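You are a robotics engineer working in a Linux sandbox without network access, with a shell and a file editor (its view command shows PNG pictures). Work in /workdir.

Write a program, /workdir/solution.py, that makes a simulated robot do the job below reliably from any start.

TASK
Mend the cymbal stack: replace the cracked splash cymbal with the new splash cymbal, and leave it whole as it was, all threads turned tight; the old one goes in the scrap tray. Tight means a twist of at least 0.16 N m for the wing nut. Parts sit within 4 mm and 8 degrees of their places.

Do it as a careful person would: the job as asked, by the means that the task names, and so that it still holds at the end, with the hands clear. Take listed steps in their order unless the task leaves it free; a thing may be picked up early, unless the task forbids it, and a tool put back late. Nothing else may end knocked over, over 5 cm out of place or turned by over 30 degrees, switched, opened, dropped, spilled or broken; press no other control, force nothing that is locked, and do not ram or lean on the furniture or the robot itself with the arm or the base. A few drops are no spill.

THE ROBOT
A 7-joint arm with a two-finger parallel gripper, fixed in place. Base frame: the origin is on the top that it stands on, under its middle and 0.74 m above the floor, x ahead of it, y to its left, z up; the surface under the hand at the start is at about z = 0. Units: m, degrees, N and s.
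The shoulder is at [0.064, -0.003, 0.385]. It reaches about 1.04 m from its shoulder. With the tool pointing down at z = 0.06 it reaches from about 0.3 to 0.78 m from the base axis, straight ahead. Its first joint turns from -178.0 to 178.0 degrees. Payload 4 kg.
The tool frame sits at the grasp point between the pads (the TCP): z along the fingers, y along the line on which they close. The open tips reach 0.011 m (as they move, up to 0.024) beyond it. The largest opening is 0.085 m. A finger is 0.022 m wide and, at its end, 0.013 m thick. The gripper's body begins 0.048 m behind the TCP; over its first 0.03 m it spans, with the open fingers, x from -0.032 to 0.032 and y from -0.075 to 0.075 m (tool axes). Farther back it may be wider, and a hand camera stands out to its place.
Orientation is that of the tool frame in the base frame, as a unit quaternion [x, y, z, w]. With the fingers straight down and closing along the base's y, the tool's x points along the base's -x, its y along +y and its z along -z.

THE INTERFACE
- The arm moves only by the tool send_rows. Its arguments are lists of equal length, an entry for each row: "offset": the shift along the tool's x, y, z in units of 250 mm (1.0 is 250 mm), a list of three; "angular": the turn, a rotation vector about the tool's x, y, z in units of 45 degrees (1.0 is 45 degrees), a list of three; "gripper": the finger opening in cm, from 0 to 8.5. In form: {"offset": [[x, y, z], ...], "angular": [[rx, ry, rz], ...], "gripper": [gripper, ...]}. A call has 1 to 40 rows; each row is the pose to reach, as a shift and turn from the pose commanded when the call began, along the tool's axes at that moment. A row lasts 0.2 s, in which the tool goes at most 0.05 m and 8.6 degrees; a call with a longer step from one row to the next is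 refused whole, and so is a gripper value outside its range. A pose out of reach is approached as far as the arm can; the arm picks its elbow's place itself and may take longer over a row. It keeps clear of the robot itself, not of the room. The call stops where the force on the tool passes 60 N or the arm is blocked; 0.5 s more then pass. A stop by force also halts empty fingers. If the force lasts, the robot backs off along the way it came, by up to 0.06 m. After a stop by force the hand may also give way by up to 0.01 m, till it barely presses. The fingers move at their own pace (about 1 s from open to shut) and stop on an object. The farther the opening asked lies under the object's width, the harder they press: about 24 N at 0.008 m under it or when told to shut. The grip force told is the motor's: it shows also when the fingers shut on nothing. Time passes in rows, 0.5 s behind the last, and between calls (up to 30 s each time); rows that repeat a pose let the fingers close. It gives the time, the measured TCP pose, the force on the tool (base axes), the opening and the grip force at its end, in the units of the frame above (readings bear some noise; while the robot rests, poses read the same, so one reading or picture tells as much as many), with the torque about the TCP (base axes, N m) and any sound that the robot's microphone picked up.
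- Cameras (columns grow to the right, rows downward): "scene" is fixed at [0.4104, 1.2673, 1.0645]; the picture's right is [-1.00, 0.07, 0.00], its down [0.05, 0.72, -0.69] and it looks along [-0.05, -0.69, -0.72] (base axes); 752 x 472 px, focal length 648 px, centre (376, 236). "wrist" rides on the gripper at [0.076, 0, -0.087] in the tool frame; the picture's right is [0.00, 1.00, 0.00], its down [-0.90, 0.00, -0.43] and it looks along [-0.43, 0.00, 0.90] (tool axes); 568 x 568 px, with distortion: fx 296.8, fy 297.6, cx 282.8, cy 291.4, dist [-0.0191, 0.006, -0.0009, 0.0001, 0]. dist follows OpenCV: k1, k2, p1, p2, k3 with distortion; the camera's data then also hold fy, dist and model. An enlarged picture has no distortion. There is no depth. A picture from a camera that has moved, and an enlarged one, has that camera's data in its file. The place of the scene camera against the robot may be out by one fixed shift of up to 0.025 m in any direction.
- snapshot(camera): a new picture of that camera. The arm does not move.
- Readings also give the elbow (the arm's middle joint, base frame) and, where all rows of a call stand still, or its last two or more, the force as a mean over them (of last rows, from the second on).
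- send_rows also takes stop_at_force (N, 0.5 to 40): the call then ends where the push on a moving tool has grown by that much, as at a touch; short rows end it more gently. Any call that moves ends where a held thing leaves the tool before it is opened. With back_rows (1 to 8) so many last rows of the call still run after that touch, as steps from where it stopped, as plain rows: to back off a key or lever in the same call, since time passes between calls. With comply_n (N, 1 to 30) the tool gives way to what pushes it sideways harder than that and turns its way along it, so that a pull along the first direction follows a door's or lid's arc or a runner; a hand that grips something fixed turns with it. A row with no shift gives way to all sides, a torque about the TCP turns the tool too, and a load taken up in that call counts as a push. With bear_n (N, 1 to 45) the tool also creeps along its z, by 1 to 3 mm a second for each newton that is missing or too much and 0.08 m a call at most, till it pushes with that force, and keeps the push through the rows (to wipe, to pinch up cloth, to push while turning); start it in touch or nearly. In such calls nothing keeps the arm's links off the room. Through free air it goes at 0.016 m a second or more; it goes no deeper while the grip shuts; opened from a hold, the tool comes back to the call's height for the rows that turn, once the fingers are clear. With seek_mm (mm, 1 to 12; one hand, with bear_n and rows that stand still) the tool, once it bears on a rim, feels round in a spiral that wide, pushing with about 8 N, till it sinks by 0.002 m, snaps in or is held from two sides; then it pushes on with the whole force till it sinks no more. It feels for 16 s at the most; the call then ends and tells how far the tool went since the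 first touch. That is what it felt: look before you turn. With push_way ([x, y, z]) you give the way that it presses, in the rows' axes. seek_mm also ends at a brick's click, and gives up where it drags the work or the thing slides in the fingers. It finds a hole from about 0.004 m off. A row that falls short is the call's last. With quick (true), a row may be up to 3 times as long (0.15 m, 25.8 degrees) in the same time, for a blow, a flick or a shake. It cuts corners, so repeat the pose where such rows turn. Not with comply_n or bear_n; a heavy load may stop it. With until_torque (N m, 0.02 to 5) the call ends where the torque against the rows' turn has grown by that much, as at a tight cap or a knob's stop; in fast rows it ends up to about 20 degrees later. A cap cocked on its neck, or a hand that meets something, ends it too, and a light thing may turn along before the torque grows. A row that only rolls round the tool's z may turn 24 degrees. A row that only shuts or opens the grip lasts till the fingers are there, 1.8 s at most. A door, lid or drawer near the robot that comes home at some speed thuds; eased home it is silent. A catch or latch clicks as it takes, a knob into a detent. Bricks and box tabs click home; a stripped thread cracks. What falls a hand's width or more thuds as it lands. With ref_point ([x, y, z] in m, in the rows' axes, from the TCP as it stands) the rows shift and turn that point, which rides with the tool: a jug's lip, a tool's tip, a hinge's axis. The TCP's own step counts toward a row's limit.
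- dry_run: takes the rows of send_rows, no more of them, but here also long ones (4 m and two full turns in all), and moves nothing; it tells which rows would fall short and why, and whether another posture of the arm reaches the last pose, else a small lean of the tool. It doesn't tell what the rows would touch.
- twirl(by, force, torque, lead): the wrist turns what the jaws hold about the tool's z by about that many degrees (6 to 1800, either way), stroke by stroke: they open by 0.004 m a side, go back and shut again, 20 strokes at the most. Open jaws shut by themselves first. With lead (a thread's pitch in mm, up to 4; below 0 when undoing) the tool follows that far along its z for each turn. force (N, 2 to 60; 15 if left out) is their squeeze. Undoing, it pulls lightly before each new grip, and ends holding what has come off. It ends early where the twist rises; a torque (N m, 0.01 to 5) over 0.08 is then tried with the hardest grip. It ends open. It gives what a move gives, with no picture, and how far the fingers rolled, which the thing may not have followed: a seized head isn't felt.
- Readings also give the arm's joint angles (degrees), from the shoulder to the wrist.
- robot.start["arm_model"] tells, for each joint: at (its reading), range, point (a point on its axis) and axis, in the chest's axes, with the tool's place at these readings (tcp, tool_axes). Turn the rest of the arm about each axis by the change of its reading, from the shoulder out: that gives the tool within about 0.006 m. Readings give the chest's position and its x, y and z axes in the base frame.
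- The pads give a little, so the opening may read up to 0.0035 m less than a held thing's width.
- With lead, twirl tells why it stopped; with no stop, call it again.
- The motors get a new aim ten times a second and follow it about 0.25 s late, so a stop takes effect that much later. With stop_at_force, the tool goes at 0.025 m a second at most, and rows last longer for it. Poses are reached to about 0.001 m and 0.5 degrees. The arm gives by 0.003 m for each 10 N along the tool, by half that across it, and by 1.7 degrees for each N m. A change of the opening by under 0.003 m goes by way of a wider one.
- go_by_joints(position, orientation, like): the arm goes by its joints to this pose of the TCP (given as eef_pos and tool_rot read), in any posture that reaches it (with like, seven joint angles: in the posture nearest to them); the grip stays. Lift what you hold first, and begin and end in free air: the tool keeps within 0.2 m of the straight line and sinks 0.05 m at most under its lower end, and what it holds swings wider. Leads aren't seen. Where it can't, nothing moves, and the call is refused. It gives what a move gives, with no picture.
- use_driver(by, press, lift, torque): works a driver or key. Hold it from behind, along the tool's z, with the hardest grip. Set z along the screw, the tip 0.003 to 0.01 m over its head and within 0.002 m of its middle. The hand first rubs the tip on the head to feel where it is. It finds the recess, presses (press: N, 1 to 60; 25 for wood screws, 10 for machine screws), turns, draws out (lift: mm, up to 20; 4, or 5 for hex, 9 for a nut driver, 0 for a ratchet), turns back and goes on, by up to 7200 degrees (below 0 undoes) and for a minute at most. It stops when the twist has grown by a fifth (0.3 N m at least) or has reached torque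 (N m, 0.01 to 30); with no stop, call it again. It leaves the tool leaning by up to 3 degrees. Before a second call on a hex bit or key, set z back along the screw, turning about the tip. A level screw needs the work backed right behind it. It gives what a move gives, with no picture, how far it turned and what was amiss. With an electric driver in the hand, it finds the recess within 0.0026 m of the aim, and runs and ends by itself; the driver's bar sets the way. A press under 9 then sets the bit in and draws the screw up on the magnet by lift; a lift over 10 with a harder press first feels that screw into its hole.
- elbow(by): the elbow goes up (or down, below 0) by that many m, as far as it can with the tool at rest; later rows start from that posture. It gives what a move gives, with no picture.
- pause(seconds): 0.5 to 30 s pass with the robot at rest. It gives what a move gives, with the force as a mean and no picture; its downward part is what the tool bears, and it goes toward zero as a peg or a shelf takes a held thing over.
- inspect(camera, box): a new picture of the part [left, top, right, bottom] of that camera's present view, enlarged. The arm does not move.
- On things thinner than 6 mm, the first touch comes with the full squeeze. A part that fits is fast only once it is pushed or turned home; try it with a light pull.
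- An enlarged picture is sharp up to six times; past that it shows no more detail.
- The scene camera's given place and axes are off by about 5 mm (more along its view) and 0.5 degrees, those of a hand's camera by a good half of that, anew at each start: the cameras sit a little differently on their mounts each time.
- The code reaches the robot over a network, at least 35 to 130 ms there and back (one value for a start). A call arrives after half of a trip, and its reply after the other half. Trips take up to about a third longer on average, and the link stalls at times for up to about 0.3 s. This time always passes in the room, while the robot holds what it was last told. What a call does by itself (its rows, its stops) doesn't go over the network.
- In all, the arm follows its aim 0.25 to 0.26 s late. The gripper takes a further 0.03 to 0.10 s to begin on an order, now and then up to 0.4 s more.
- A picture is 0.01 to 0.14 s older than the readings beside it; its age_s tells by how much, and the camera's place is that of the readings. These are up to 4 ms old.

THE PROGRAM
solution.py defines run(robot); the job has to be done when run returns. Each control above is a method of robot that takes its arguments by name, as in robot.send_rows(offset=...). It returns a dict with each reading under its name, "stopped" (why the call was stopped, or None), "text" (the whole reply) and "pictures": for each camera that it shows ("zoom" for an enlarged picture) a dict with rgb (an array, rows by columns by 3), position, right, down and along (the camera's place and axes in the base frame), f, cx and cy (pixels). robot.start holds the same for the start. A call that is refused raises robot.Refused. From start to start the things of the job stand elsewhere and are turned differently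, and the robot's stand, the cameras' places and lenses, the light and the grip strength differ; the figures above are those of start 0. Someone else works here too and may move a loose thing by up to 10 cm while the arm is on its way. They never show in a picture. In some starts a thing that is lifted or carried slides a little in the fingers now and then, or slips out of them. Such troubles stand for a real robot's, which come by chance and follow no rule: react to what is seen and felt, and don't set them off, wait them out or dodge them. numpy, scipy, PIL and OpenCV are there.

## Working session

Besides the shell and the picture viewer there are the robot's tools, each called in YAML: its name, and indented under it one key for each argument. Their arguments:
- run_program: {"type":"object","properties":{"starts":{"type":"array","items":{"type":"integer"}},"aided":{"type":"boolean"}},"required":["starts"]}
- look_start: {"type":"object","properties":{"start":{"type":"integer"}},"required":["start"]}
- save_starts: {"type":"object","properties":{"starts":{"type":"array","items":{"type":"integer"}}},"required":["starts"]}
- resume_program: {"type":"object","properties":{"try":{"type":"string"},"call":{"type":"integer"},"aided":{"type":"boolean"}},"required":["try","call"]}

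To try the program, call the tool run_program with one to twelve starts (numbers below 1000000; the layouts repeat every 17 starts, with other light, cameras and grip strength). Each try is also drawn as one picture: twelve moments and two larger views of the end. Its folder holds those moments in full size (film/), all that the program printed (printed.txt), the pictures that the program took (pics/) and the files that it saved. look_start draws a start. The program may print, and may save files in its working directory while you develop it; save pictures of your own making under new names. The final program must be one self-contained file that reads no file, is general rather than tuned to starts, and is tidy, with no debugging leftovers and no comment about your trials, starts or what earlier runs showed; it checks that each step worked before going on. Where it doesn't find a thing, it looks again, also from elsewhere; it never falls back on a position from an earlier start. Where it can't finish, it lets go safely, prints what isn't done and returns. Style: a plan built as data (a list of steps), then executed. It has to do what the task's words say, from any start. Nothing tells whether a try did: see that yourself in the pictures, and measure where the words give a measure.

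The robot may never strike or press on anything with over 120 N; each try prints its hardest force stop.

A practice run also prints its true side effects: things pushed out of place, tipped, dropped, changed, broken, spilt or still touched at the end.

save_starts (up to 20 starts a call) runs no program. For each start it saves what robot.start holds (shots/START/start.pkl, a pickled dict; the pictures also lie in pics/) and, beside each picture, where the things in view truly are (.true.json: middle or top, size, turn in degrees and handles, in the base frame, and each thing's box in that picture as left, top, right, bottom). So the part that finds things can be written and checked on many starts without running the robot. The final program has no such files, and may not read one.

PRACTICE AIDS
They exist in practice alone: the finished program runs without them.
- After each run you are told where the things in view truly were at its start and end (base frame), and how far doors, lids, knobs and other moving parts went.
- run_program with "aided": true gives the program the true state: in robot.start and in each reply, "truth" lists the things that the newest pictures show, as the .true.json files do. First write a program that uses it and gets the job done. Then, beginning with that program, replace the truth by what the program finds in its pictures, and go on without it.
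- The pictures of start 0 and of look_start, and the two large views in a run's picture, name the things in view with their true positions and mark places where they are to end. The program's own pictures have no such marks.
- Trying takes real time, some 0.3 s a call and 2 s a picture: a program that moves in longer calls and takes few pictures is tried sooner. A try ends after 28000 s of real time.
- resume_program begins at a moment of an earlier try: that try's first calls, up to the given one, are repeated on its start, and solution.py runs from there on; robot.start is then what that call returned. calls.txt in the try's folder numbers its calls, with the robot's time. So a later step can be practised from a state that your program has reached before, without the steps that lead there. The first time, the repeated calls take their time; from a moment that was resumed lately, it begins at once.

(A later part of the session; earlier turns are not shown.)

```bash
cd /workdir; cat src/e_parts.py; sed -n 1,200p src/f_job.py
```

```text
class Eye:
    """The robot's cameras."""

    def __init__(self, robot, arm):
        self.robot, self.arm = robot, arm
        picture = robot.start["pictures"]["wrist"]
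        place, axes = camera_pose(picture)
        self.mount = arm.tool.T @ (place - arm.tcp), arm.tool.T @ axes
        self.whole = self.view(picture)

    def view(self, picture):
        view = View(picture, self.mount, self.arm.tcp, self.arm.tool)
        view.hide_hand(self.arm.gap)
        return view

    def room(self):
        picture = self.robot.snapshot(camera="scene")["pictures"]["scene"]
        return View(picture, camera_pose(picture))

    def look(self, point=None, radius=None):
        """A picture from the hand: the whole view, or an enlarged one of what lies round a point."""
        if point is None:
            return self.view(self.robot.snapshot(camera="wrist")["pictures"]["wrist"])
        self.whole.tcp, self.whole.tool = self.arm.tcp, self.arm.tool
        self.whole.remount(self.mount)
        size, middle = min(self.whole.clear.shape), self.whole.project(point)
        reach = np.abs(self.whole.project(circle(point, radius, self.whole.axes)) - middle).max()
        side = int(np.clip(2 * reach, size / 6, size))
        left, top = np.clip(middle - side / 2, 0, size - side).astype(int).tolist()
        reply = self.robot.inspect(camera="wrist", box=[left, top, left + side, top + side])
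        return self.view(reply["pictures"]["zoom"])


# ----------------------------------------------------------------------------------------------
# The parts

@dataclass(frozen=True)
class Grasp:
    """A way to grip: the opening before it, the one asked in it, and the least and greatest gap that it leaves.

    From above, the TCP is so far over the part's place, and the fingers close along its heading plus one of the swings.
    """
    opened: float
    shut: float
    gaps: tuple
    over: float = 0.0
    swings: tuple = ()


BY_HUB = Grasp(0.036, 0.0, (0.017, 0.027), 0.027, (90, 270))
BY_WING_TIPS = Grasp(0.068, 0.0, (0.012, 0.053), 0.022, (0, 180))
BY_ENDS = Grasp(0.05, 0.0, (0.012, 0.032), 0.027, (90, 270))
BY_SIDES = Grasp(0.052, 0.03, (0.032, 0.042), 0.025, tuple(range(0, 360, 30)))
BY_WIDTH = dataclasses.replace(BY_SIDES, swings=(0, 180))
BY_RIM = Grasp(0.022, 0.0, (0.0012, 0.007))


@dataclass(frozen=True)
class Part:
    """A part with a bore; its place is the middle of the bore's lower end."""
    name: str
    look: Round
    grasp: Grasp
    radius: float
    top: float
    seat: float

    def outlines(self, view, place, axes):
        """The edges that it shows in a view, in its own axes."""
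        return [circle(z * UP, radius) for radius, z in self.look.rims]

    def fit(self, view, place, axes, frame, spread, trials=((0, 0, 0),)):
        """Its place as a picture shows it, and the share of its edges that is seen there.

        spread tells how far it may be shifted along each axis of the frame and turned about it;
        the fit is begun from each of the trial shifts.
        """
        edges = self.outlines(view, place, axes)

        def pose(values):
            return place + frame @ values[:3], turn(frame @ values[3:]) @ axes

        def placed(values):
            middle, turned = pose(values)
            return [(view, middle + edge @ turned.T, 0.0) for edge in edges]

        fits = [fit_outlines(placed, np.r_[shift, 0.0, 0, 0], np.array(spread), (0.004, 0.002, 0.001, 0.0006), 0.0002) for shift in trials]
        values, _, shares = max(fits, key=lambda fit: np.mean(fit[2]) - 10 * np.linalg.norm(fit[0][:3]))
        return pose(values)[0], np.mean(shares)


@dataclass(frozen=True)
class Knob(Part):
    """A part that is gripped from above: how it may look after a fall, and the grasps for it upright and tumbled."""
    rests: tuple
    upright: tuple
    tumbled: tuple

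    def station(self, sighting, grasp, swing, lean):
        """The way down to it with the hand leaning about the closing line; about that line a tumbled part is then righted."""
        heading = sighting.heading + swing
        axes = turn(lean * ahead(heading)) @ facing(heading)
        grip = sighting.place + (grasp.over - TIP_REACH) * UP - axes @ [-np.sign(lean) * FINGER_HALF, 0, TIP_REACH]
        righting = np.clip(lean - sighting.tilt * ahead(swing)[0], -25, 50) - lean
        upright = (turn(righting * ahead(heading)) @ axes).T
        bore = axes.T @ (sighting.place - grip) - 0.0002 * abs(righting) * upright[:, 2]
        hold = Hold(self, grasp, bore, upright, makeshift=lean != 0 or grasp is not self.grasp)
        cost = abs(lean) / 2.5 + (sighting.tilt - abs(righting)) / 1.5 + 8 * (grasp is not self.grasp)
        return Station([(grip - back * axes[:, 2], axes) for back in (0.05 if lean else 0.075, 0.0)], hold, cost)

    def stations(self, sighting, leans):
        grasps = self.tumbled if sighting.tilt else self.upright
        return [self.station(sighting, grasp, swing, lean) for grasp in grasps for swing in grasp.swings for lean in leans]

    def spheres(self, hold):
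        return np.array([[*(hold.bore + hold.axes[:, 2] * 0.012), self.radius]])


@dataclass(frozen=True)
class Dish(Part):
    """A cymbal: the height of its rim over its place, the pitch of pads that lie flat on its brim,
    how far past its middle it rocks, and how far the rim stays ahead of the TCP in a pinch."""
    rim: float
    brim: float
    pivot: float
    lead: float

    def outlines(self, view, place, axes):
        band = np.vstack([circle((self.rim + z) * UP, self.radius) for z in (-SHEET / 2, SHEET / 2)])
        return [(view.hull(place + band @ axes.T, 240) - place) @ axes]

    def rocked(self, place, heading, tilt):
        """The near point of the rim when that is lifted till the cymbal tilts so much."""
        arm = complex(self.radius + self.pivot, self.rim) * np.exp(1j * math.radians(tilt))
        return place + ahead(heading) * (self.pivot - arm.real) + UP * arm.imag

    def spheres(self, hold):
        rim = circle(hold.bore + self.rim * hold.axes[:, 2], self.radius - 0.003, hold.axes, 20)
        brim = circle(hold.bore + self.rim * 0.6 * hold.axes[:, 2], self.radius * 0.6, hold.axes, 10)
        return np.vstack([np.c_[rim, [0.005] * 20], np.c_[brim, [0.008] * 10], [*hold.bore, 0.02]])


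NUT = Knob("wing nut", NUT_LOOK, BY_HUB, WING_RADIUS, NUT_HEIGHT, NUT_SEAT, NUT_RESTS, (BY_HUB, BY_WING_TIPS), (BY_ENDS, BY_WING_TIPS))
FELT = Knob("middle felt", FELT_LOOK, BY_SIDES, FELT_RADIUS, FELT_HEIGHT, FELT_SEAT, FELT_RESTS, (BY_SIDES,), (BY_WIDTH,))
TOP_FELT = dataclasses.replace(FELT, name="top felt", seat=CHIME_SEAT + SHEET)
CHIME = Dish("chime", CHIME_LOOK, BY_RIM, CHIME_RADIUS, CHIME_HEIGHT, CHIME_SEAT, rim=0.0193, brim=16.0, pivot=CHIME_FOOT, lead=0.005)
OLD = Dish("cracked splash", OLD_LOOK, BY_RIM, SPLASH_RADIUS, SHEET, SPLASH_SEAT, rim=-0.01475, brim=-9.6, pivot=0.018, lead=-0.005)
NEW = dataclasses.replace(OLD, name="new splash", look=NEW_LOOK)
LYING = dataclasses.replace(OLD, name="splash that lies on its rim", rim=0.0, pivot=SPLASH_RADIUS)


@dataclass
class Hold:
    """A part in the fingers: its bore and its axes in tool axes, and which way up the hand is.

    A makeshift hold will do to set the part down, but not to put it on the rod.
    """
    part: Part
    grasp: Grasp
    bore: np.ndarray
    axes: np.ndarray
    side: int = 1
    makeshift: bool = False


@dataclass(frozen=True)
class Pinch:
    """The hand at the rim of a cymbal that stands at a place."""
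    dish: Dish
    place: np.ndarray
    heading: float
    pitch: float
    side: int
    lead: float

    @property
    def axes(self):
        return facing(self.heading, self.pitch, self.side)

    @property
    def tilt(self):
        """The cymbal's tilt when its brim lies flat between the pads."""
        return self.pitch - self.dish.brim

    def row(self, tilt, opening, slack=0.0, back=0.0, up=0.0):
        """The row that has the lower pad at the rim, or by slack under it, as far as the table allows."""
        _, across, forward = (self.axes * [1, self.side, 1]).T
        place = (self.dish.rocked(self.place, self.heading, tilt) - self.lead * forward
                 + (max(opening - SHEET, 0) / 2 - slack) * across - back * ahead(self.heading))
        lowest = TIP_REACH * -forward[2] + (opening / 2 + 0.011) * across[2] + 0.0008
        return at(place, max(place[2], lowest) + up), self.axes, opening

    def poses(self):
        rows = [self.row(0, 0.022, back=0.045, up=0.04), self.row(0, 0.022, back=0.04), self.row(0, 0.022),
                self.row(self.tilt, 0.0, up=0.08)]
        return [row[:2] for row in rows]

    def ramp(self):
        """Rows that open the hand and steepen it to a ramp, off which the rim then slides."""
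        steps = zip(np.linspace(self.pitch, 45, 7), (0.008, 0.012, 0.016, 0.02, 0.025, 0.03, 0.03))
        rows = [dataclasses.replace(self, pitch=pitch).row(self.tilt, opening) for pitch, opening in steps]
        steps = zip(np.linspace(self.lead, 0.032, 12), np.linspace(self.tilt, 12, 12))
        rows += [dataclasses.replace(self, pitch=45, lead=lead).row(tilt, 0.03) for lead, tilt in steps]
        return rows + [(rows[-1][0] + k * (0.025 * UP - 0.012 * ahead(self.heading)), *rows[-1][1:]) for k in (0, 1, 2, 3)]

    def hold(self):
        """How the cymbal ends up in the fingers; tilted steeply, it slides till its bore meets the pin."""
        tcp = self.row(self.tilt, 0.0)[0]
        axes = turn(np.cross(UP, ahead(self.heading)) * self.tilt)
        pivot = self.dish.pivot * ahead(self.heading)
        bore = self.axes.T @ (self.place + pivot - axes @ pivot - tcp) + [0, 0, 0.004 if self.tilt > 27 else 0.0]
        return Hold(self.dish, BY_RIM, bore, self.axes.T @ axes, self.side)


def spiral(step, rings, heading=0.0, stretch=1.0):
    """Level offsets on a honeycomb, from the middle outward; stretched, it goes farther along the heading than across."""
    way, side = ahead(heading), ahead(heading + 90)
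    spots = [(i + j / 2, j * math.sqrt(0.75)) for i, j in itertools.product(range(-2 * rings, 2 * rings + 1), repeat=2)]
    spots = sorted((round(math.hypot(u, v * stretch), 2), math.atan2(v, u), u, v) for u, v in spots)
    return [step * (u * way + v * side) for reach, _, u, v in spots if reach <= rings]


# ----------------------------------------------------------------------------------------------
# The job

class Job:
    """The steps of the job, with what is known of where each part is."""

    def __init__(self, robot):
        self.robot = robot
        self.room = Room()
        self.planner = Planner(Chain(robot.start), self.room)
        self.arm = Arm(robot, self.planner)
        self.eye = Eye(robot, self.arm)
        self.where = {NUT: "rod", TOP_FELT: "cup", CHIME: "rod", FELT: "rod", OLD: "rod", NEW: "holder"}
        self.places, self.lanes, self.sides = {}, {}, {}
        self.rod = self.hold = None
        self.doubted = np.zeros(3)
        self.stroke_end = self.turned = 0.0

    # Looking

    def look_down(self, place, height, radius=None, headings=range(0, 360, 30)):
        """A picture from so high above a place, with the fingers out of the way."""
        def station(heading):
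            axes = facing(heading)
            return Station([(place + height * UP + 0.12 * height * axes[:, 0] - axes @ self.eye.mount[0], axes)], heading)
        self.arm.go([station(heading) for heading in headings])
        return self.eye.look() if radius is None else self.eye.look(place, radius)

    def note(self, part, place):
        self.places[part] = place
        self.room.note(part.name, place, [(part.radius, 0.0, place[2] + part.top)])
        if self.where[part] == "holder":
            self.room.note("holder", place, HOLDER_TIERS)

    def forget(self, part):
        self.places.pop(part, None)
        self.room.things.pop(part.name, None)

    def note_stack(self):
        self.room.note("stack", self.rod, STAND_TIERS + [(part.radius, part.seat - SPLASH_HEIGHT, part.seat + part.top)
                                                         for part, where in self.where.items() if where == "rod"])

    def note_tray(self, sighting):
        if sighting.score < 0.45:
            raise Trouble("the scrap tray is not to be seen")
        self.room.tray = sighting.place[:2], sighting.heading

    def lookouts(self):
        """Places over which the stack may be in view, the most likely first."""
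        start, scene = at(self.arm.tcp, 0.0), self.eye.room()
        guesses = sorted((STACK_LOOK.spot(view, start, 0.45) for view in (self.eye.whole, scene)), key=lambda guess: -guess.score)
        tray = spot_tray([scene], start)
        middle = (start + tray.place) / 2 if tray.score > 0.3 else start
        places = [guess.place for guess in guesses if guess.score > 0.3] + [middle]
        places += [turn(UP * angle) @ middle for angle in (15, -15, 30, -30)]
        return [place * np.clip(np.linalg.norm(place), 0.42, 0.6) / np.linalg.norm(place) for place in places]

    def survey(self):
        lookouts = self.lookouts()
        self.arm.move(at(self.arm.tcp, max(self.arm.tcp[2], 0.43)), opening=0.085)
        for place in lookouts:
            first = self.look_down(place, 0.53, headings=[heading_of(place), heading_of(place) + 180])
            stack = STACK_LOOK.spot(first, place, 0.35)
            if stack.score > 0.6:
                break
        else:
            raise Trouble("the cymbal stack is not to be seen")
        self.rod = stack.place
        self.note_stack()
        heading = heading_of(first.tool[:, 1])
        views = [first] if apart(place, self.rod) < 0.06 else [first, self.look_down(self.rod, 0.53, headings=[heading])]
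        views.append(self.look_down(self.rod, 0.53, headings=[heading + 180]))
        for view in views:
            view.hide_drum(self.rod, SPLASH_RADIUS + 0.006, 0.085, 0.115)
        cells, table, floor, chart = map_table(views, self.rod)
        if table.sum() * Room.CELL ** 2 < 0.08:
            raise Trouble("the table is not to be made out")
        self.room.chart(cells, table, floor, chart)
        self.note_tray(spot_tray(views, self.rod))
        new = likeliest(NEW_LOOK.spot(view, self.rod, 0.45, HOLDER_SEAT, lambda cells: np.linalg.norm(cells - self.rod[:2], axis=2) > 0.1)
                        for view in views)
        if new.score < 0.6:
            raise Trouble("the new splash is not to be seen")
        self.note(NEW, new.place)

    def measure(self):
        """Finds the rod and the hand camera's true mount from close pictures of the stack."""
        chime, heading = at(self.rod, CHIME_SEAT + CHIME_HEIGHT), heading_of(self.arm.tool[:, 1])
        rounds = []
        for swing, sense in itertools.product((0, 30, -30), (1, -1)):
            shots = [(0, [0.04, 0, 0.13]), (90, [0.05, 0.045, 0.09]), (180, [0.05, -0.045, 0.09]), (180, [0.01, 0, 0.065])]
            rounds.append(Station([(chime - facing(heading + swing + sense * angle) @ seen, facing(heading + swing + sense * angle))
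                                   for angle, seen in shots]))
        views = []
        for pose in self.arm.go(rounds).poses:
            self.arm.move(*pose, rest=1)
            views.append(self.eye.look(chime - 0.02 * UP, 0.075))
        self.eye.mount, rod, agreement = calibrate(views, self.eye.mount, self.rod)
        if agreement < 0.62:
            raise Trouble("the pictures of the stack do not agree")
        self.rod = rod
        self.note_stack()

    def sight_stack(self, view):
        """Makes sure that the stand is where it was, by the topmost cymbal or felt on it."""
        top = next((part for part in (CHIME, FELT, OLD, NEW) if self.where[part] == "rod"), None)
        look = top.look if isinstance(top, Dish) else SEATED_FELT_LOOK
        here, sighting = (look.spot(view, self.rod, half, top.seat if top else SPLASH_SEAT - FELT_HEIGHT) for half in (0.005, 0.11))
        if sighting.score > max(0.55, here.score + 0.25):
            self.rod = at(look.refine(self.eye.look(sighting.place, 1.4 * look.rims[0][0]), sighting.place), 0.0)
            self.note_stack()
            raise Trouble("the stand is no longer where it was")

    def make_out(self, part, view, near, perched):
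        """The part as a picture shows it; where it is not right at the place, the likeliest spot is looked at enlarged."""
        ignore = (part.name, self.where[part])

        def free(cells):
            if perched:
                return np.abs(np.linalg.norm(cells - near[:2], axis=2) - 0.034) < 0.029
            return self.room.vacant(cells, ignore)

        def screened(view):
            if self.where[FELT] == "rod" and self.where[CHIME] != "rod":
                view.hide_drum(self.rod, FELT_RADIUS + 0.002, FELT_SEAT, CHIME_SEAT)
            return view if perched else self.room.screen(view, ignore)

        sighting = Sighting(near, 0.0) if perched else part.look.spot(view, near, 0.01, near[2], self.others(part))
        if sighting.score < 0.6:
            looks, view = part.rests if isinstance(part, Knob) else [part.look], screened(view)
            guess = likeliest(look.spot(view, near, 0.07 if perched else 0.125, near[2], free) for look in looks)
            view = screened(self.eye.look(guess.place, part.radius + 0.03))
            sighting = likeliest(look.spot(view, guess.place, 0.015, near[2], free) for look in looks)
        if perched and part is NUT:
            sighting.score -= 0.04
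        elif not (perched or sighting.tilt):
            sighting.place = part.look.refine(view, sighting.place)
        return sighting

    def others(self, part):
        """Tells for cells whether they are clear of the middles of the other loose parts."""
        places = [self.rod] + [place for other, place in self.places.items() if other is not part and self.where[other] == "table"]
        return lambda cells: np.min([np.linalg.norm(cells - place[:2], axis=2) for place in places], axis=0) > 0.025

    def perches(self):
        """The tops of the cymbals, on which a small part may come to lie."""
        stack = [at(self.rod, NUT_SEAT if self.where[CHIME] == "rod" else SPLASH_SEAT - 0.008)]
        return [at(self.places[CHIME], FELT_HEIGHT)] + stack if self.where[CHIME] == "table" else stack

    def locate(self, part):
        """Looks for a loose part where it was left, from the other side, on the cymbals, and then from high up all over the table."""
        last = at(self.places[part], HOLDER_SEAT if self.where[part] == "holder" else 0.0)
        cells = grid(last, 0.34, 0.17).reshape(-1, 2)
        cells = sorted(cells[self.room.lookup(self.room.table_top, cells) > 0.5], key=lambda cell: apart(cell, last))
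        perches = [(place, 0.26, True) for place in self.perches() if self.where[part] == "astray"]
        nearby = [(last, 0.34, False)] * 2
        lookouts = (perches + nearby if part is TOP_FELT else nearby + perches) + [(at(cell, last[2]), 0.5 - last[2], False) for cell in cells]
        doubtful, sure = (0.39, 0.44) if part is NUT else (0.42, 0.5)
        sighting, before = Sighting(last, 0.0), None
        for near, height, perched in lookouts:
            about = round(heading_of(self.arm.tool[:, 1])) + 180
            headings, before = range(about - 90, about + (91 if near is before else 270), 30), near
            try:
                view = self.look_down(near, height, (0.07 if perched else 0.125) + part.radius, headings)
            except Trouble:
                continue
            sighting = likeliest([sighting, self.make_out(part, view, near, perched)])
            if sighting.score > sure:
                break
        if sighting.score < doubtful:
            raise Trouble(f"the {part.name} is not to be seen")
        self.note(part, sighting.place)
        return sighting

    def confirm(self, part, place):
        """A last close look before the fingers go to a part; a place that has been checked anew is trusted."""
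        view = self.eye.look(place + part.top * UP / 2, part.radius + 0.025)
        seen, share = part.fit(view, place, np.eye(3), np.eye(3), (0.002, 0.002, 0.0005, 0.7, 0.7, 0.1))
        if share > 0.55 and apart(seen, place) < 0.004:
            return at(seen, place[2])
        if apart(place, self.doubted) < 0.003:
            return place
        self.doubted = place
        if self.where[part] == "rod":
            self.sight_stack(self.look_down(place, 0.3))
        raise Trouble(f"the {part.name} may no longer be where it was")

    def fit_hold(self, part, view, spread, inset=0 * UP):
        """Corrects where the held bore is between the pads by a part that lies so far from it; False where that is not seen."""
        tool = self.arm.tool
        trials = [(x, 0, z) for x in (0, -0.005, 0.005, -0.01, 0.01) for z in (0, spread[2])]
        seen, share = part.fit(view, self.bore() + tool @ inset, tool @ self.hold.axes, tool, spread, trials)
        if share > 0.77:
            self.hold.bore += (tool.T @ (seen - self.bore()) - inset) * [1, 0, 1]
        return share > 0.77

    def sight_hold(self):
        """Looks how the part sits in the fingers; for the chime with its felt, True only where that lies flat in the cup."""
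        part = self.hold.part
        view = self.eye.look(self.bore(), part.radius * 1.25 + 0.012)
```

```bash
cd /workdir; sed -n 200,520p src/f_job.py
```

```text
        view = self.eye.look(self.bore(), part.radius * 1.25 + 0.012)
        if isinstance(part, Knob):
            return self.fit_hold(part, view, (0.003, 0.0005, 0.003, 0.5, 4.0, 0.3))
        if part is not CHIME:
            return self.fit_hold(part, view, (0.005, 0.001, 0.0003, 1.2, 0.3, 1.2))
        spread = (0.005, 0.001, 0.005, 1.2, 0.3, 1.2)
        self.fit_hold(CHIME, view, spread)
        return self.where[TOP_FELT] != "cup" or self.fit_hold(FELT, view.reds(), spread, SHEET * self.hold.axes[:, 2] + [0, 0, 0.0006])

    # Holding

    def took(self, hold):
        self.hold, self.where[hold.part] = hold, "hand"
        self.planner.load = hold.part.spheres(hold)
        self.forget(hold.part)
        self.note_stack()

    def left(self, where):
        self.where[self.hold.part] = where
        self.hold, self.planner.load = None, np.zeros((0, 4))
        self.note_stack()

    def holds(self, grasp):
        return self.arm.squeeze > 5 and grasp.gaps[0] < self.arm.gap < grasp.gaps[1]

    def shut_on(self, part, grasp):
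        self.arm.grip(grasp.shut)
        if not self.holds(grasp):
            self.arm.grip(max(grasp.opened, 0.062))
            self.arm.shift(-0.05 * self.arm.axes[:, 2])
            raise Trouble(f"the fingers missed the {part.name}")

    def check_hold(self):
        if not self.holds(self.hold.grasp):
            raise Slipped(f"the {self.hold.part.name} is not in the fingers")

    def bore(self):
        return self.arm.tcp + self.arm.tool @ self.hold.bore

    def sink(self, height, step, force=3.0):
        """Lowers the held part till its bore is at that height; False where it touched on the way."""
        return self.arm.shift((height - self.bore()[2]) * UP, step=step, stop_at_force=force)

    def lift(self, height):
        self.arm.shift(max(height - self.bore()[2], 0.0) * UP, step=0.01)
        self.check_hold()

    # Taking

    def take_knob(self, part):
        """Grips a part from above; where the place is tight, or the part has tumbled, with the hand leaning."""
        seated = self.where[part] == "rod"
        sighting = Sighting(at(self.rod, part.seat), 1.0) if seated else self.locate(part)
        raised = sighting.place[2] > 0
        under = "stack" if sighting.place[2] > CHIME_HEIGHT else CHIME.name if raised else "tray"
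        stations = part.stations(sighting, (0,) if raised else (0, 12, -12, 25, -25, 35, 45))
        if raised and not seated:
            for station in stations:
                (grip, axes), station.way.makeshift = station.poses[1], True
                station.cost += 100 * (abs((self.rod - grip) @ axes[:, 0]) < FINGER_HALF + 0.006)
        station = self.arm.go(stations, ignore=(part.name, under))
        (ready, axes), (grip, _), hold = *station.poses, station.way
        self.arm.move(ready, opening=hold.grasp.opened)
        if seated or not (raised or sighting.tilt):
            grip = grip + self.confirm(part, sighting.place) - sighting.place
        self.arm.move(grip - 0.03 * axes[:, 2], stop_at_force=4)
        if not self.arm.move(grip, step=0.004, stop_at_force=4):
            if self.arm.tcp[2] - grip[2] > 0.007:
                self.arm.move(ready)
                raise Trouble(f"the fingers touched something on the way to the {part.name}")
            grip = at(grip, self.arm.tcp[2] + 0.004)
        self.arm.settle(grip)
        self.shut_on(part, hold.grasp)
        hold.bore += axes.T @ (grip - self.arm.tcp) * [1, 0, 1]
        self.took(hold)
        self.arm.move(ready, step=0.01)
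        self.check_hold()

    def pinches(self, dish, where, place, sides=(1, -1), step=6):
        """Stations at the rim of a cymbal; a steeper hand spares the wrist, but tilts the cymbal more."""
        pitches = {"rod": (16.0,) if dish is CHIME else (-3.0, 3.0), "holder": (3.0, 9.0, 15.0, 21.0), "table": (40.0,)}[where]
        pinches = [Pinch(dish, place, heading_of(place) + swing, pitch, side, 0.009 if where == "table" else dish.lead)
                   for swing in range(-150, 151, step) for pitch in pitches for side in sides]
        return [Station(pinch.poses(), pinch, (pinch.pitch - pitches[0]) / (4 if where == "rod" else 8)
                        + 3 * (pinch.side != self.sides.get(dish, pinch.side))) for pinch in pinches]

    def take_dish(self, dish):
        where = self.where[dish]
        if where != "rod":
            self.locate(dish)
        place = at(self.rod, dish.seat) if where == "rod" else self.places[dish]
        self.arm.move(self.arm.place, opening=0.022)
        pinch = self.arm.go(self.pinches(dish, where, place), ignore=("stack",) if where == "rod" else (dish.name, where)).way
        self.confirm(dish, place)
        ready = pinch.row(0, 0.022, slack=0.003, back=0.033)
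        self.arm.move(*pinch.row(0, 0.022, slack=0.003, back=0.04, up=0.012))
        arrived = self.arm.move(*ready, step=0.004, stop_at_force=4)
        if arrived:
            self.arm.settle(ready[0])
            play = self.arm.place - ready[0]
            arrived = self.arm.move(pinch.row(0, 0.022, slack=0.003)[0] + play, step=0.004, stop_at_force=3)
        if not arrived:
            self.arm.move(*pinch.row(0, 0.022, back=0.045, up=0.004))
            self.arm.shift(0.04 * UP)
            raise Trouble(f"the fingers touched something on the way to the {dish.name}")
        rows = [pinch.row(tilt, 0.022) for tilt in np.linspace(0, pinch.tilt, int(pinch.tilt / 2.5) + 2)]
        rows += [pinch.row(pinch.tilt, opening) for opening in (0.017, 0.012, 0.012, 0.007, 0.0, 0.0, 0.0)]
        self.arm.send([(place + play, axes, opening) for place, axes, opening in rows])
        if not self.holds(BY_RIM):
            self.leave_rim(pinch)
            raise Trouble(f"the fingers missed the {dish.name}")
        self.took(pinch.hold())
        if where == "table" and self.overhang(dish, place) > 0:
            self.arm.shift(0.008 * UP + self.overhang(dish, place) * ahead(heading_of(place - self.rod)), step=0.01)
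        self.lift(place[2] + 0.08)

    def overhang(self, part, place):
        """How far the splash on the stand reaches over a part on the table, with some room to spare."""
        return SPLASH_RADIUS + part.radius + 0.012 - apart(place, self.rod)

    # Putting down

    def leave_rim(self, pinch):
        """Lets a pinched cymbal rock down on what it touches, and draws the fingers out."""
        play = self.arm.place - pinch.row(pinch.tilt, 0.0)[0]
        rows = [pinch.row(pinch.tilt, 0.013)] * 2
        rows += [pinch.row(tilt, 0.013) for tilt in np.linspace(pinch.tilt, 0, int(pinch.tilt / 2.5) + 2)]
        opening = 0.013 if pinch.place[2] < 0.01 else 0.022
        rows += [pinch.row(0, opening, slack=0.004, back=back) for back in (0, 0, 0.005, 0.01, 0.015, 0.02, 0.03, 0.04)]
        self.arm.send([(place + play, axes, opening) for place, axes, opening in rows])
        self.arm.move(pinch.row(0, opening, back=0.045, up=0.04)[0])

    def free_spots(self, part):
        """Places on the bare table round the stack, each with a cost that grows as it gets cramped, far or in the way."""
        cells = grid(self.rod, 0.35, 0.025).reshape(-1, 2)
        gaps = [self.room.distance(np.insert(cells, 2, z, axis=1)) for z in (0.01, SPLASH_SEAT)]
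        room = np.min([self.room.lookup(self.room.table_margin, cells), *gaps], axis=0) - part.radius
        cost = (np.maximum(0.07 - room, 0) / 0.03) ** 2 + (np.linalg.norm(cells - self.rod[:2], axis=1) / 0.25) ** 2
        for user, lane in self.lanes.items():
            if user is not part:
                aside = np.linalg.norm(cells[:, None] - lane[:, :2], axis=2) - part.radius
                cost += (np.maximum(0.04 - (outside(aside, lane[:, 2] - part.top) - lane[:, 3]).min(axis=1), 0) / 0.02) ** 2
        return [(at(cells[i], 0.0), cost[i]) for i in np.argsort(cost) if room[i] > 0.012]

    def chime_stations(self, sides):
        return [Station(station.poses[::-1], dataclasses.replace(station.way, lead=CHIME.lead), cost)
                for spot, cost in self.free_spots(CHIME)[:60] for station in self.pinches(CHIME, "table", spot, sides, 20)]

    def knob_stations(self):
        tools = [turn(angle * UP) @ self.hold.axes.T for angle in range(0, 360, 45)]
        return [Station([(spot + rise * UP - tool @ self.hold.bore, tool) for rise in (0.06, 0.0)],
                        cost=cost + 10 * self.hold.makeshift * apart(spot, self.arm.tcp))
                for spot, cost in self.free_spots(self.hold.part)[:30] for tool in tools]

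    def lane(self, station):
        return np.vstack([self.planner.sweep(station), [*station.way.place, station.way.dish.radius]])

    def reserve(self):
        """Chooses which way up the hand takes each cymbal, and notes the lanes in which nothing should be parked."""
        def ends(dish, sides):
            yield self.pinches(dish, "rod", at(self.rod, dish.seat), sides), ("stack",)
            if dish is OLD:
                yield self.tray_stations(sides), ("tray", "stack")
            elif dish is NEW:
                yield self.pinches(NEW, "holder", self.places[NEW], sides), (NEW.name, "holder", "stack")
            else:
                yield self.chime_stations(sides), ()

        for dish in (OLD, NEW, CHIME):
            options = [sum((self.planner.rank(stations, self.arm.joints, ignore)[:1] for stations, ignore in ends(dish, [side])), [])
                       for side in (1, -1)]
            best = min(options, key=lambda option: (-len(option), sum(station.cost for station in option)))
            if best:
                self.sides[dish], self.lanes[dish] = best[0].way.side, np.vstack([self.lane(station) for station in best])

    def park(self):
        part, grasp = self.hold.part, self.hold.grasp
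        if part in (OLD, NEW):
            stations = [station for spot, cost in self.free_spots(part)[:20] for station in self.lay_stations(spot, (self.hold.side,), 30, cost)]
            return self.lay(self.arm.go(stations), "table")
        stations = self.chime_stations((self.hold.side,)) if part is CHIME else self.knob_stations()
        station = self.arm.go(stations, ignore=(), level=self.level())
        self.sink(0.016, 0.02, 6)
        if not any(not self.sink(-0.014, 0.002) and self.bore()[2] < (0.018 if part is CHIME else 0.011) for _ in range(2)):
            self.room.note(f"something under the {part.name}", self.bore(), [(0.04, 0.0, TRAY_RIM)])
            self.lift(0.07)
            raise Trouble(f"the {part.name} did not come down on the table")
        place = station.way.place if part is CHIME else at(self.bore(), 0.0)
        self.left("table")
        if part is CHIME:
            self.lanes[part] = self.lane(station)
            self.leave_rim(station.way)
        else:
            self.arm.grip(grasp.opened)
            self.arm.shift(0.065 * UP)
        self.note(part, place)

    def level(self):
        """The tool direction that has to stay upright while the part is carried."""
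        return self.hold.axes[:, 2] if self.hold.part is CHIME else None

    def lay_stations(self, place, sides, step, cost=0.0, offset=0 * UP):
        """Ways to bring the far edge of a held splash down, so that it comes to lie at a place; an offset is come in from."""
        stations = []
        for heading, pitch, side in itertools.product(range(0, 360, step), (22.0, 17.0), sides):
            pinch = Pinch(LYING, place + offset + 0.003 * ahead(heading), heading, pitch, side, OLD.lead)
            touch, ramp = pinch.row(pinch.tilt, 0.0)[0], pinch.ramp()
            way = [touch + 0.07 * UP - 0.03 * ahead(heading) + 5 * offset, touch + 0.012 * UP + 2.5 * offset, touch + 0.007 * UP]
            if offset @ ahead(heading) < 0.001:
                poses = [(spot, pinch.axes) for spot in way] + [ramp[i][:2] for i in (6, -4, -1)]
                stations.append(Station(poses, pinch, cost + (22 - pitch) / 3))
        return stations

    def tray_stations(self, sides):
        middle, turned = self.room.tray
        offsets = [u * ahead(turned) + v * ahead(turned + 90) for u, v in itertools.product((0, 0.012, -0.012), repeat=2)]
        return [station for offset in offsets for station in self.lay_stations(at(middle, TRAY_FLOOR), sides, 10, 125 * np.linalg.norm(offset), offset)]

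    def lay(self, station, where):
        pinch = station.way
        self.arm.move(*station.poses[1], step=0.015, stop_at_force=3)
        self.arm.move(*station.poses[2], step=0.004, stop_at_force=2)
        self.arm.shift(-0.013 * UP, step=0.002, stop_at_force=2)
        self.check_hold()
        self.left(where)
        play = self.arm.place - pinch.row(pinch.tilt, 0.0)[0]
        self.arm.send([(place + play, axes, opening) for place, axes, opening in pinch.ramp()])

    def scrap(self):
        station = self.arm.go(self.tray_stations((self.hold.side,)), ignore=("tray",))
        tray = spot_tray([self.eye.look()], self.room.tray[0], 0.26)
        if tray.score > 0.5 and apart(tray.place, self.room.tray[0]) > 0.012:
            self.note_tray(tray)
            raise Trouble("the scrap tray is no longer where it was")
        self.lay(station, "tray")

    def slips_on(self):
        """Lowers the held part a little; True where the rod has gone into its bore, and into that of the felt in the chime."""
        part = self.hold.part
        if part is NUT:
            if not self.sink(ROD_TOP - 0.004, 0.001):
                self.arm.seek(4, 0.004)
            return self.holds(BY_HUB) and self.bore()[2] < ROD_TOP - 0.003
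        if part is CHIME:
            return self.sink(ROD_TOP - 0.007, 0.001) and self.sight_hold()
        return self.sink(ROD_TOP - 0.009, 0.001)

    def thread(self):
        """Lowers the held part over the rod, feeling round for its bore; one that will not go is set down to be taken anew."""
        part = self.hold.part
        offsets = spiral(0.0022, 4, heading_of(self.arm.tool[:, 2]), 2.5) if part in (OLD, NEW) else spiral(0.0016, 1 if part is NUT else 2)
        self.sight_hold()
        self.arm.settle(at(self.rod, self.bore()[2]), self.hold.bore, tries=1)
        if self.sink(ROD_TOP + 0.006, 0.005):
            for offset in offsets[:1] + offsets:
                self.arm.settle(at(self.rod + offset, ROD_TOP + 0.004), self.hold.bore, within=0.001)
                if self.slips_on():
                    return
                self.lift(ROD_TOP + 0.004)
                self.sight_hold()
        self.lift(0.19)
        if part not in (OLD, NEW):
            self.park()
            self.doubt_felt(part)
        raise Trouble(f"the {part.name} does not go over the rod")

    def centre(self):
        """Feels for the rod on all sides of the bore, and gives the place of the TCP that has it in the middle."""
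        middle, across = self.arm.tcp, self.arm.tool[:, 0]
        for way in (np.cross(UP, across), across):
            self.arm.settle(middle)
            start, touches = self.arm.place, []
            for sense in (1, -1):
                self.arm.move(start + 0.004 * sense * way, step=0.0006, stop_at_force=2)
                touches.append(self.arm.tcp)
            middle = middle + way * ((np.mean(touches, axis=0) - middle) @ way)
        return middle

    def seat(self):
        """Lowers the threaded part to its seat; where it catches on the rod's sleeve, it feels round for the way on."""
        part, middle = self.hold.part, None
        for offset in spiral(0.0008, 1):
            if self.sink(part.seat + 0.005, 0.003) and self.sink(part.seat - 0.005, 0.001):
                break
            if self.bore()[2] < part.seat + 0.0035:
                return
            self.arm.shift(0.003 * UP)
            middle = self.centre() if middle is None else middle
            self.arm.settle(middle + offset, within=0.0004)
        self.lift(0.19)
        raise Trouble(f"the {part.name} does not seat")

    def stack(self):
        hold, part = self.hold, self.hold.part
        if isinstance(part, Dish):
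            stations = self.pinches(part, "rod", at(self.rod, part.seat), (hold.side,))
            for station in stations:
                station.poses = [(at(self.rod, 0.19) - station.way.axes @ hold.bore, station.way.axes)] + station.poses[2::-1]
        else:
            stations = [Station([(at(self.rod, z + part.grasp.over), facing(heading)) for z in (0.19, part.seat)]) for heading in range(0, 360, 30)]
        station = self.arm.go(stations, ignore=("stack",), level=self.level())
        self.sight_stack(self.eye.look())
        self.thread()
        if part is TOP_FELT:
            self.sink(NUT_SEAT, 0.002)
        else:
            self.seat()
        if part is FELT:
            self.rod = at((self.rod + self.bore()) / 2, 0.0)
        self.left("cup" if part is TOP_FELT else "rod")
        if isinstance(part, Dish):
            self.leave_rim(station.way)
        else:
            self.arm.grip(hold.grasp.opened)
            self.arm.move(at(self.rod, 0.22))

    # The nut: the hand works it in strokes of half a turn; angles count anticlockwise from the stroke's end

    def nut_stations(self, headings, angles):
        """Stations over the rod, with the hand at one of the headings and at one of the angles of its stroke."""
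        return [Station([(at(self.rod, z + BY_HUB.over), facing(heading - angle + turned)) for z, turned in
```

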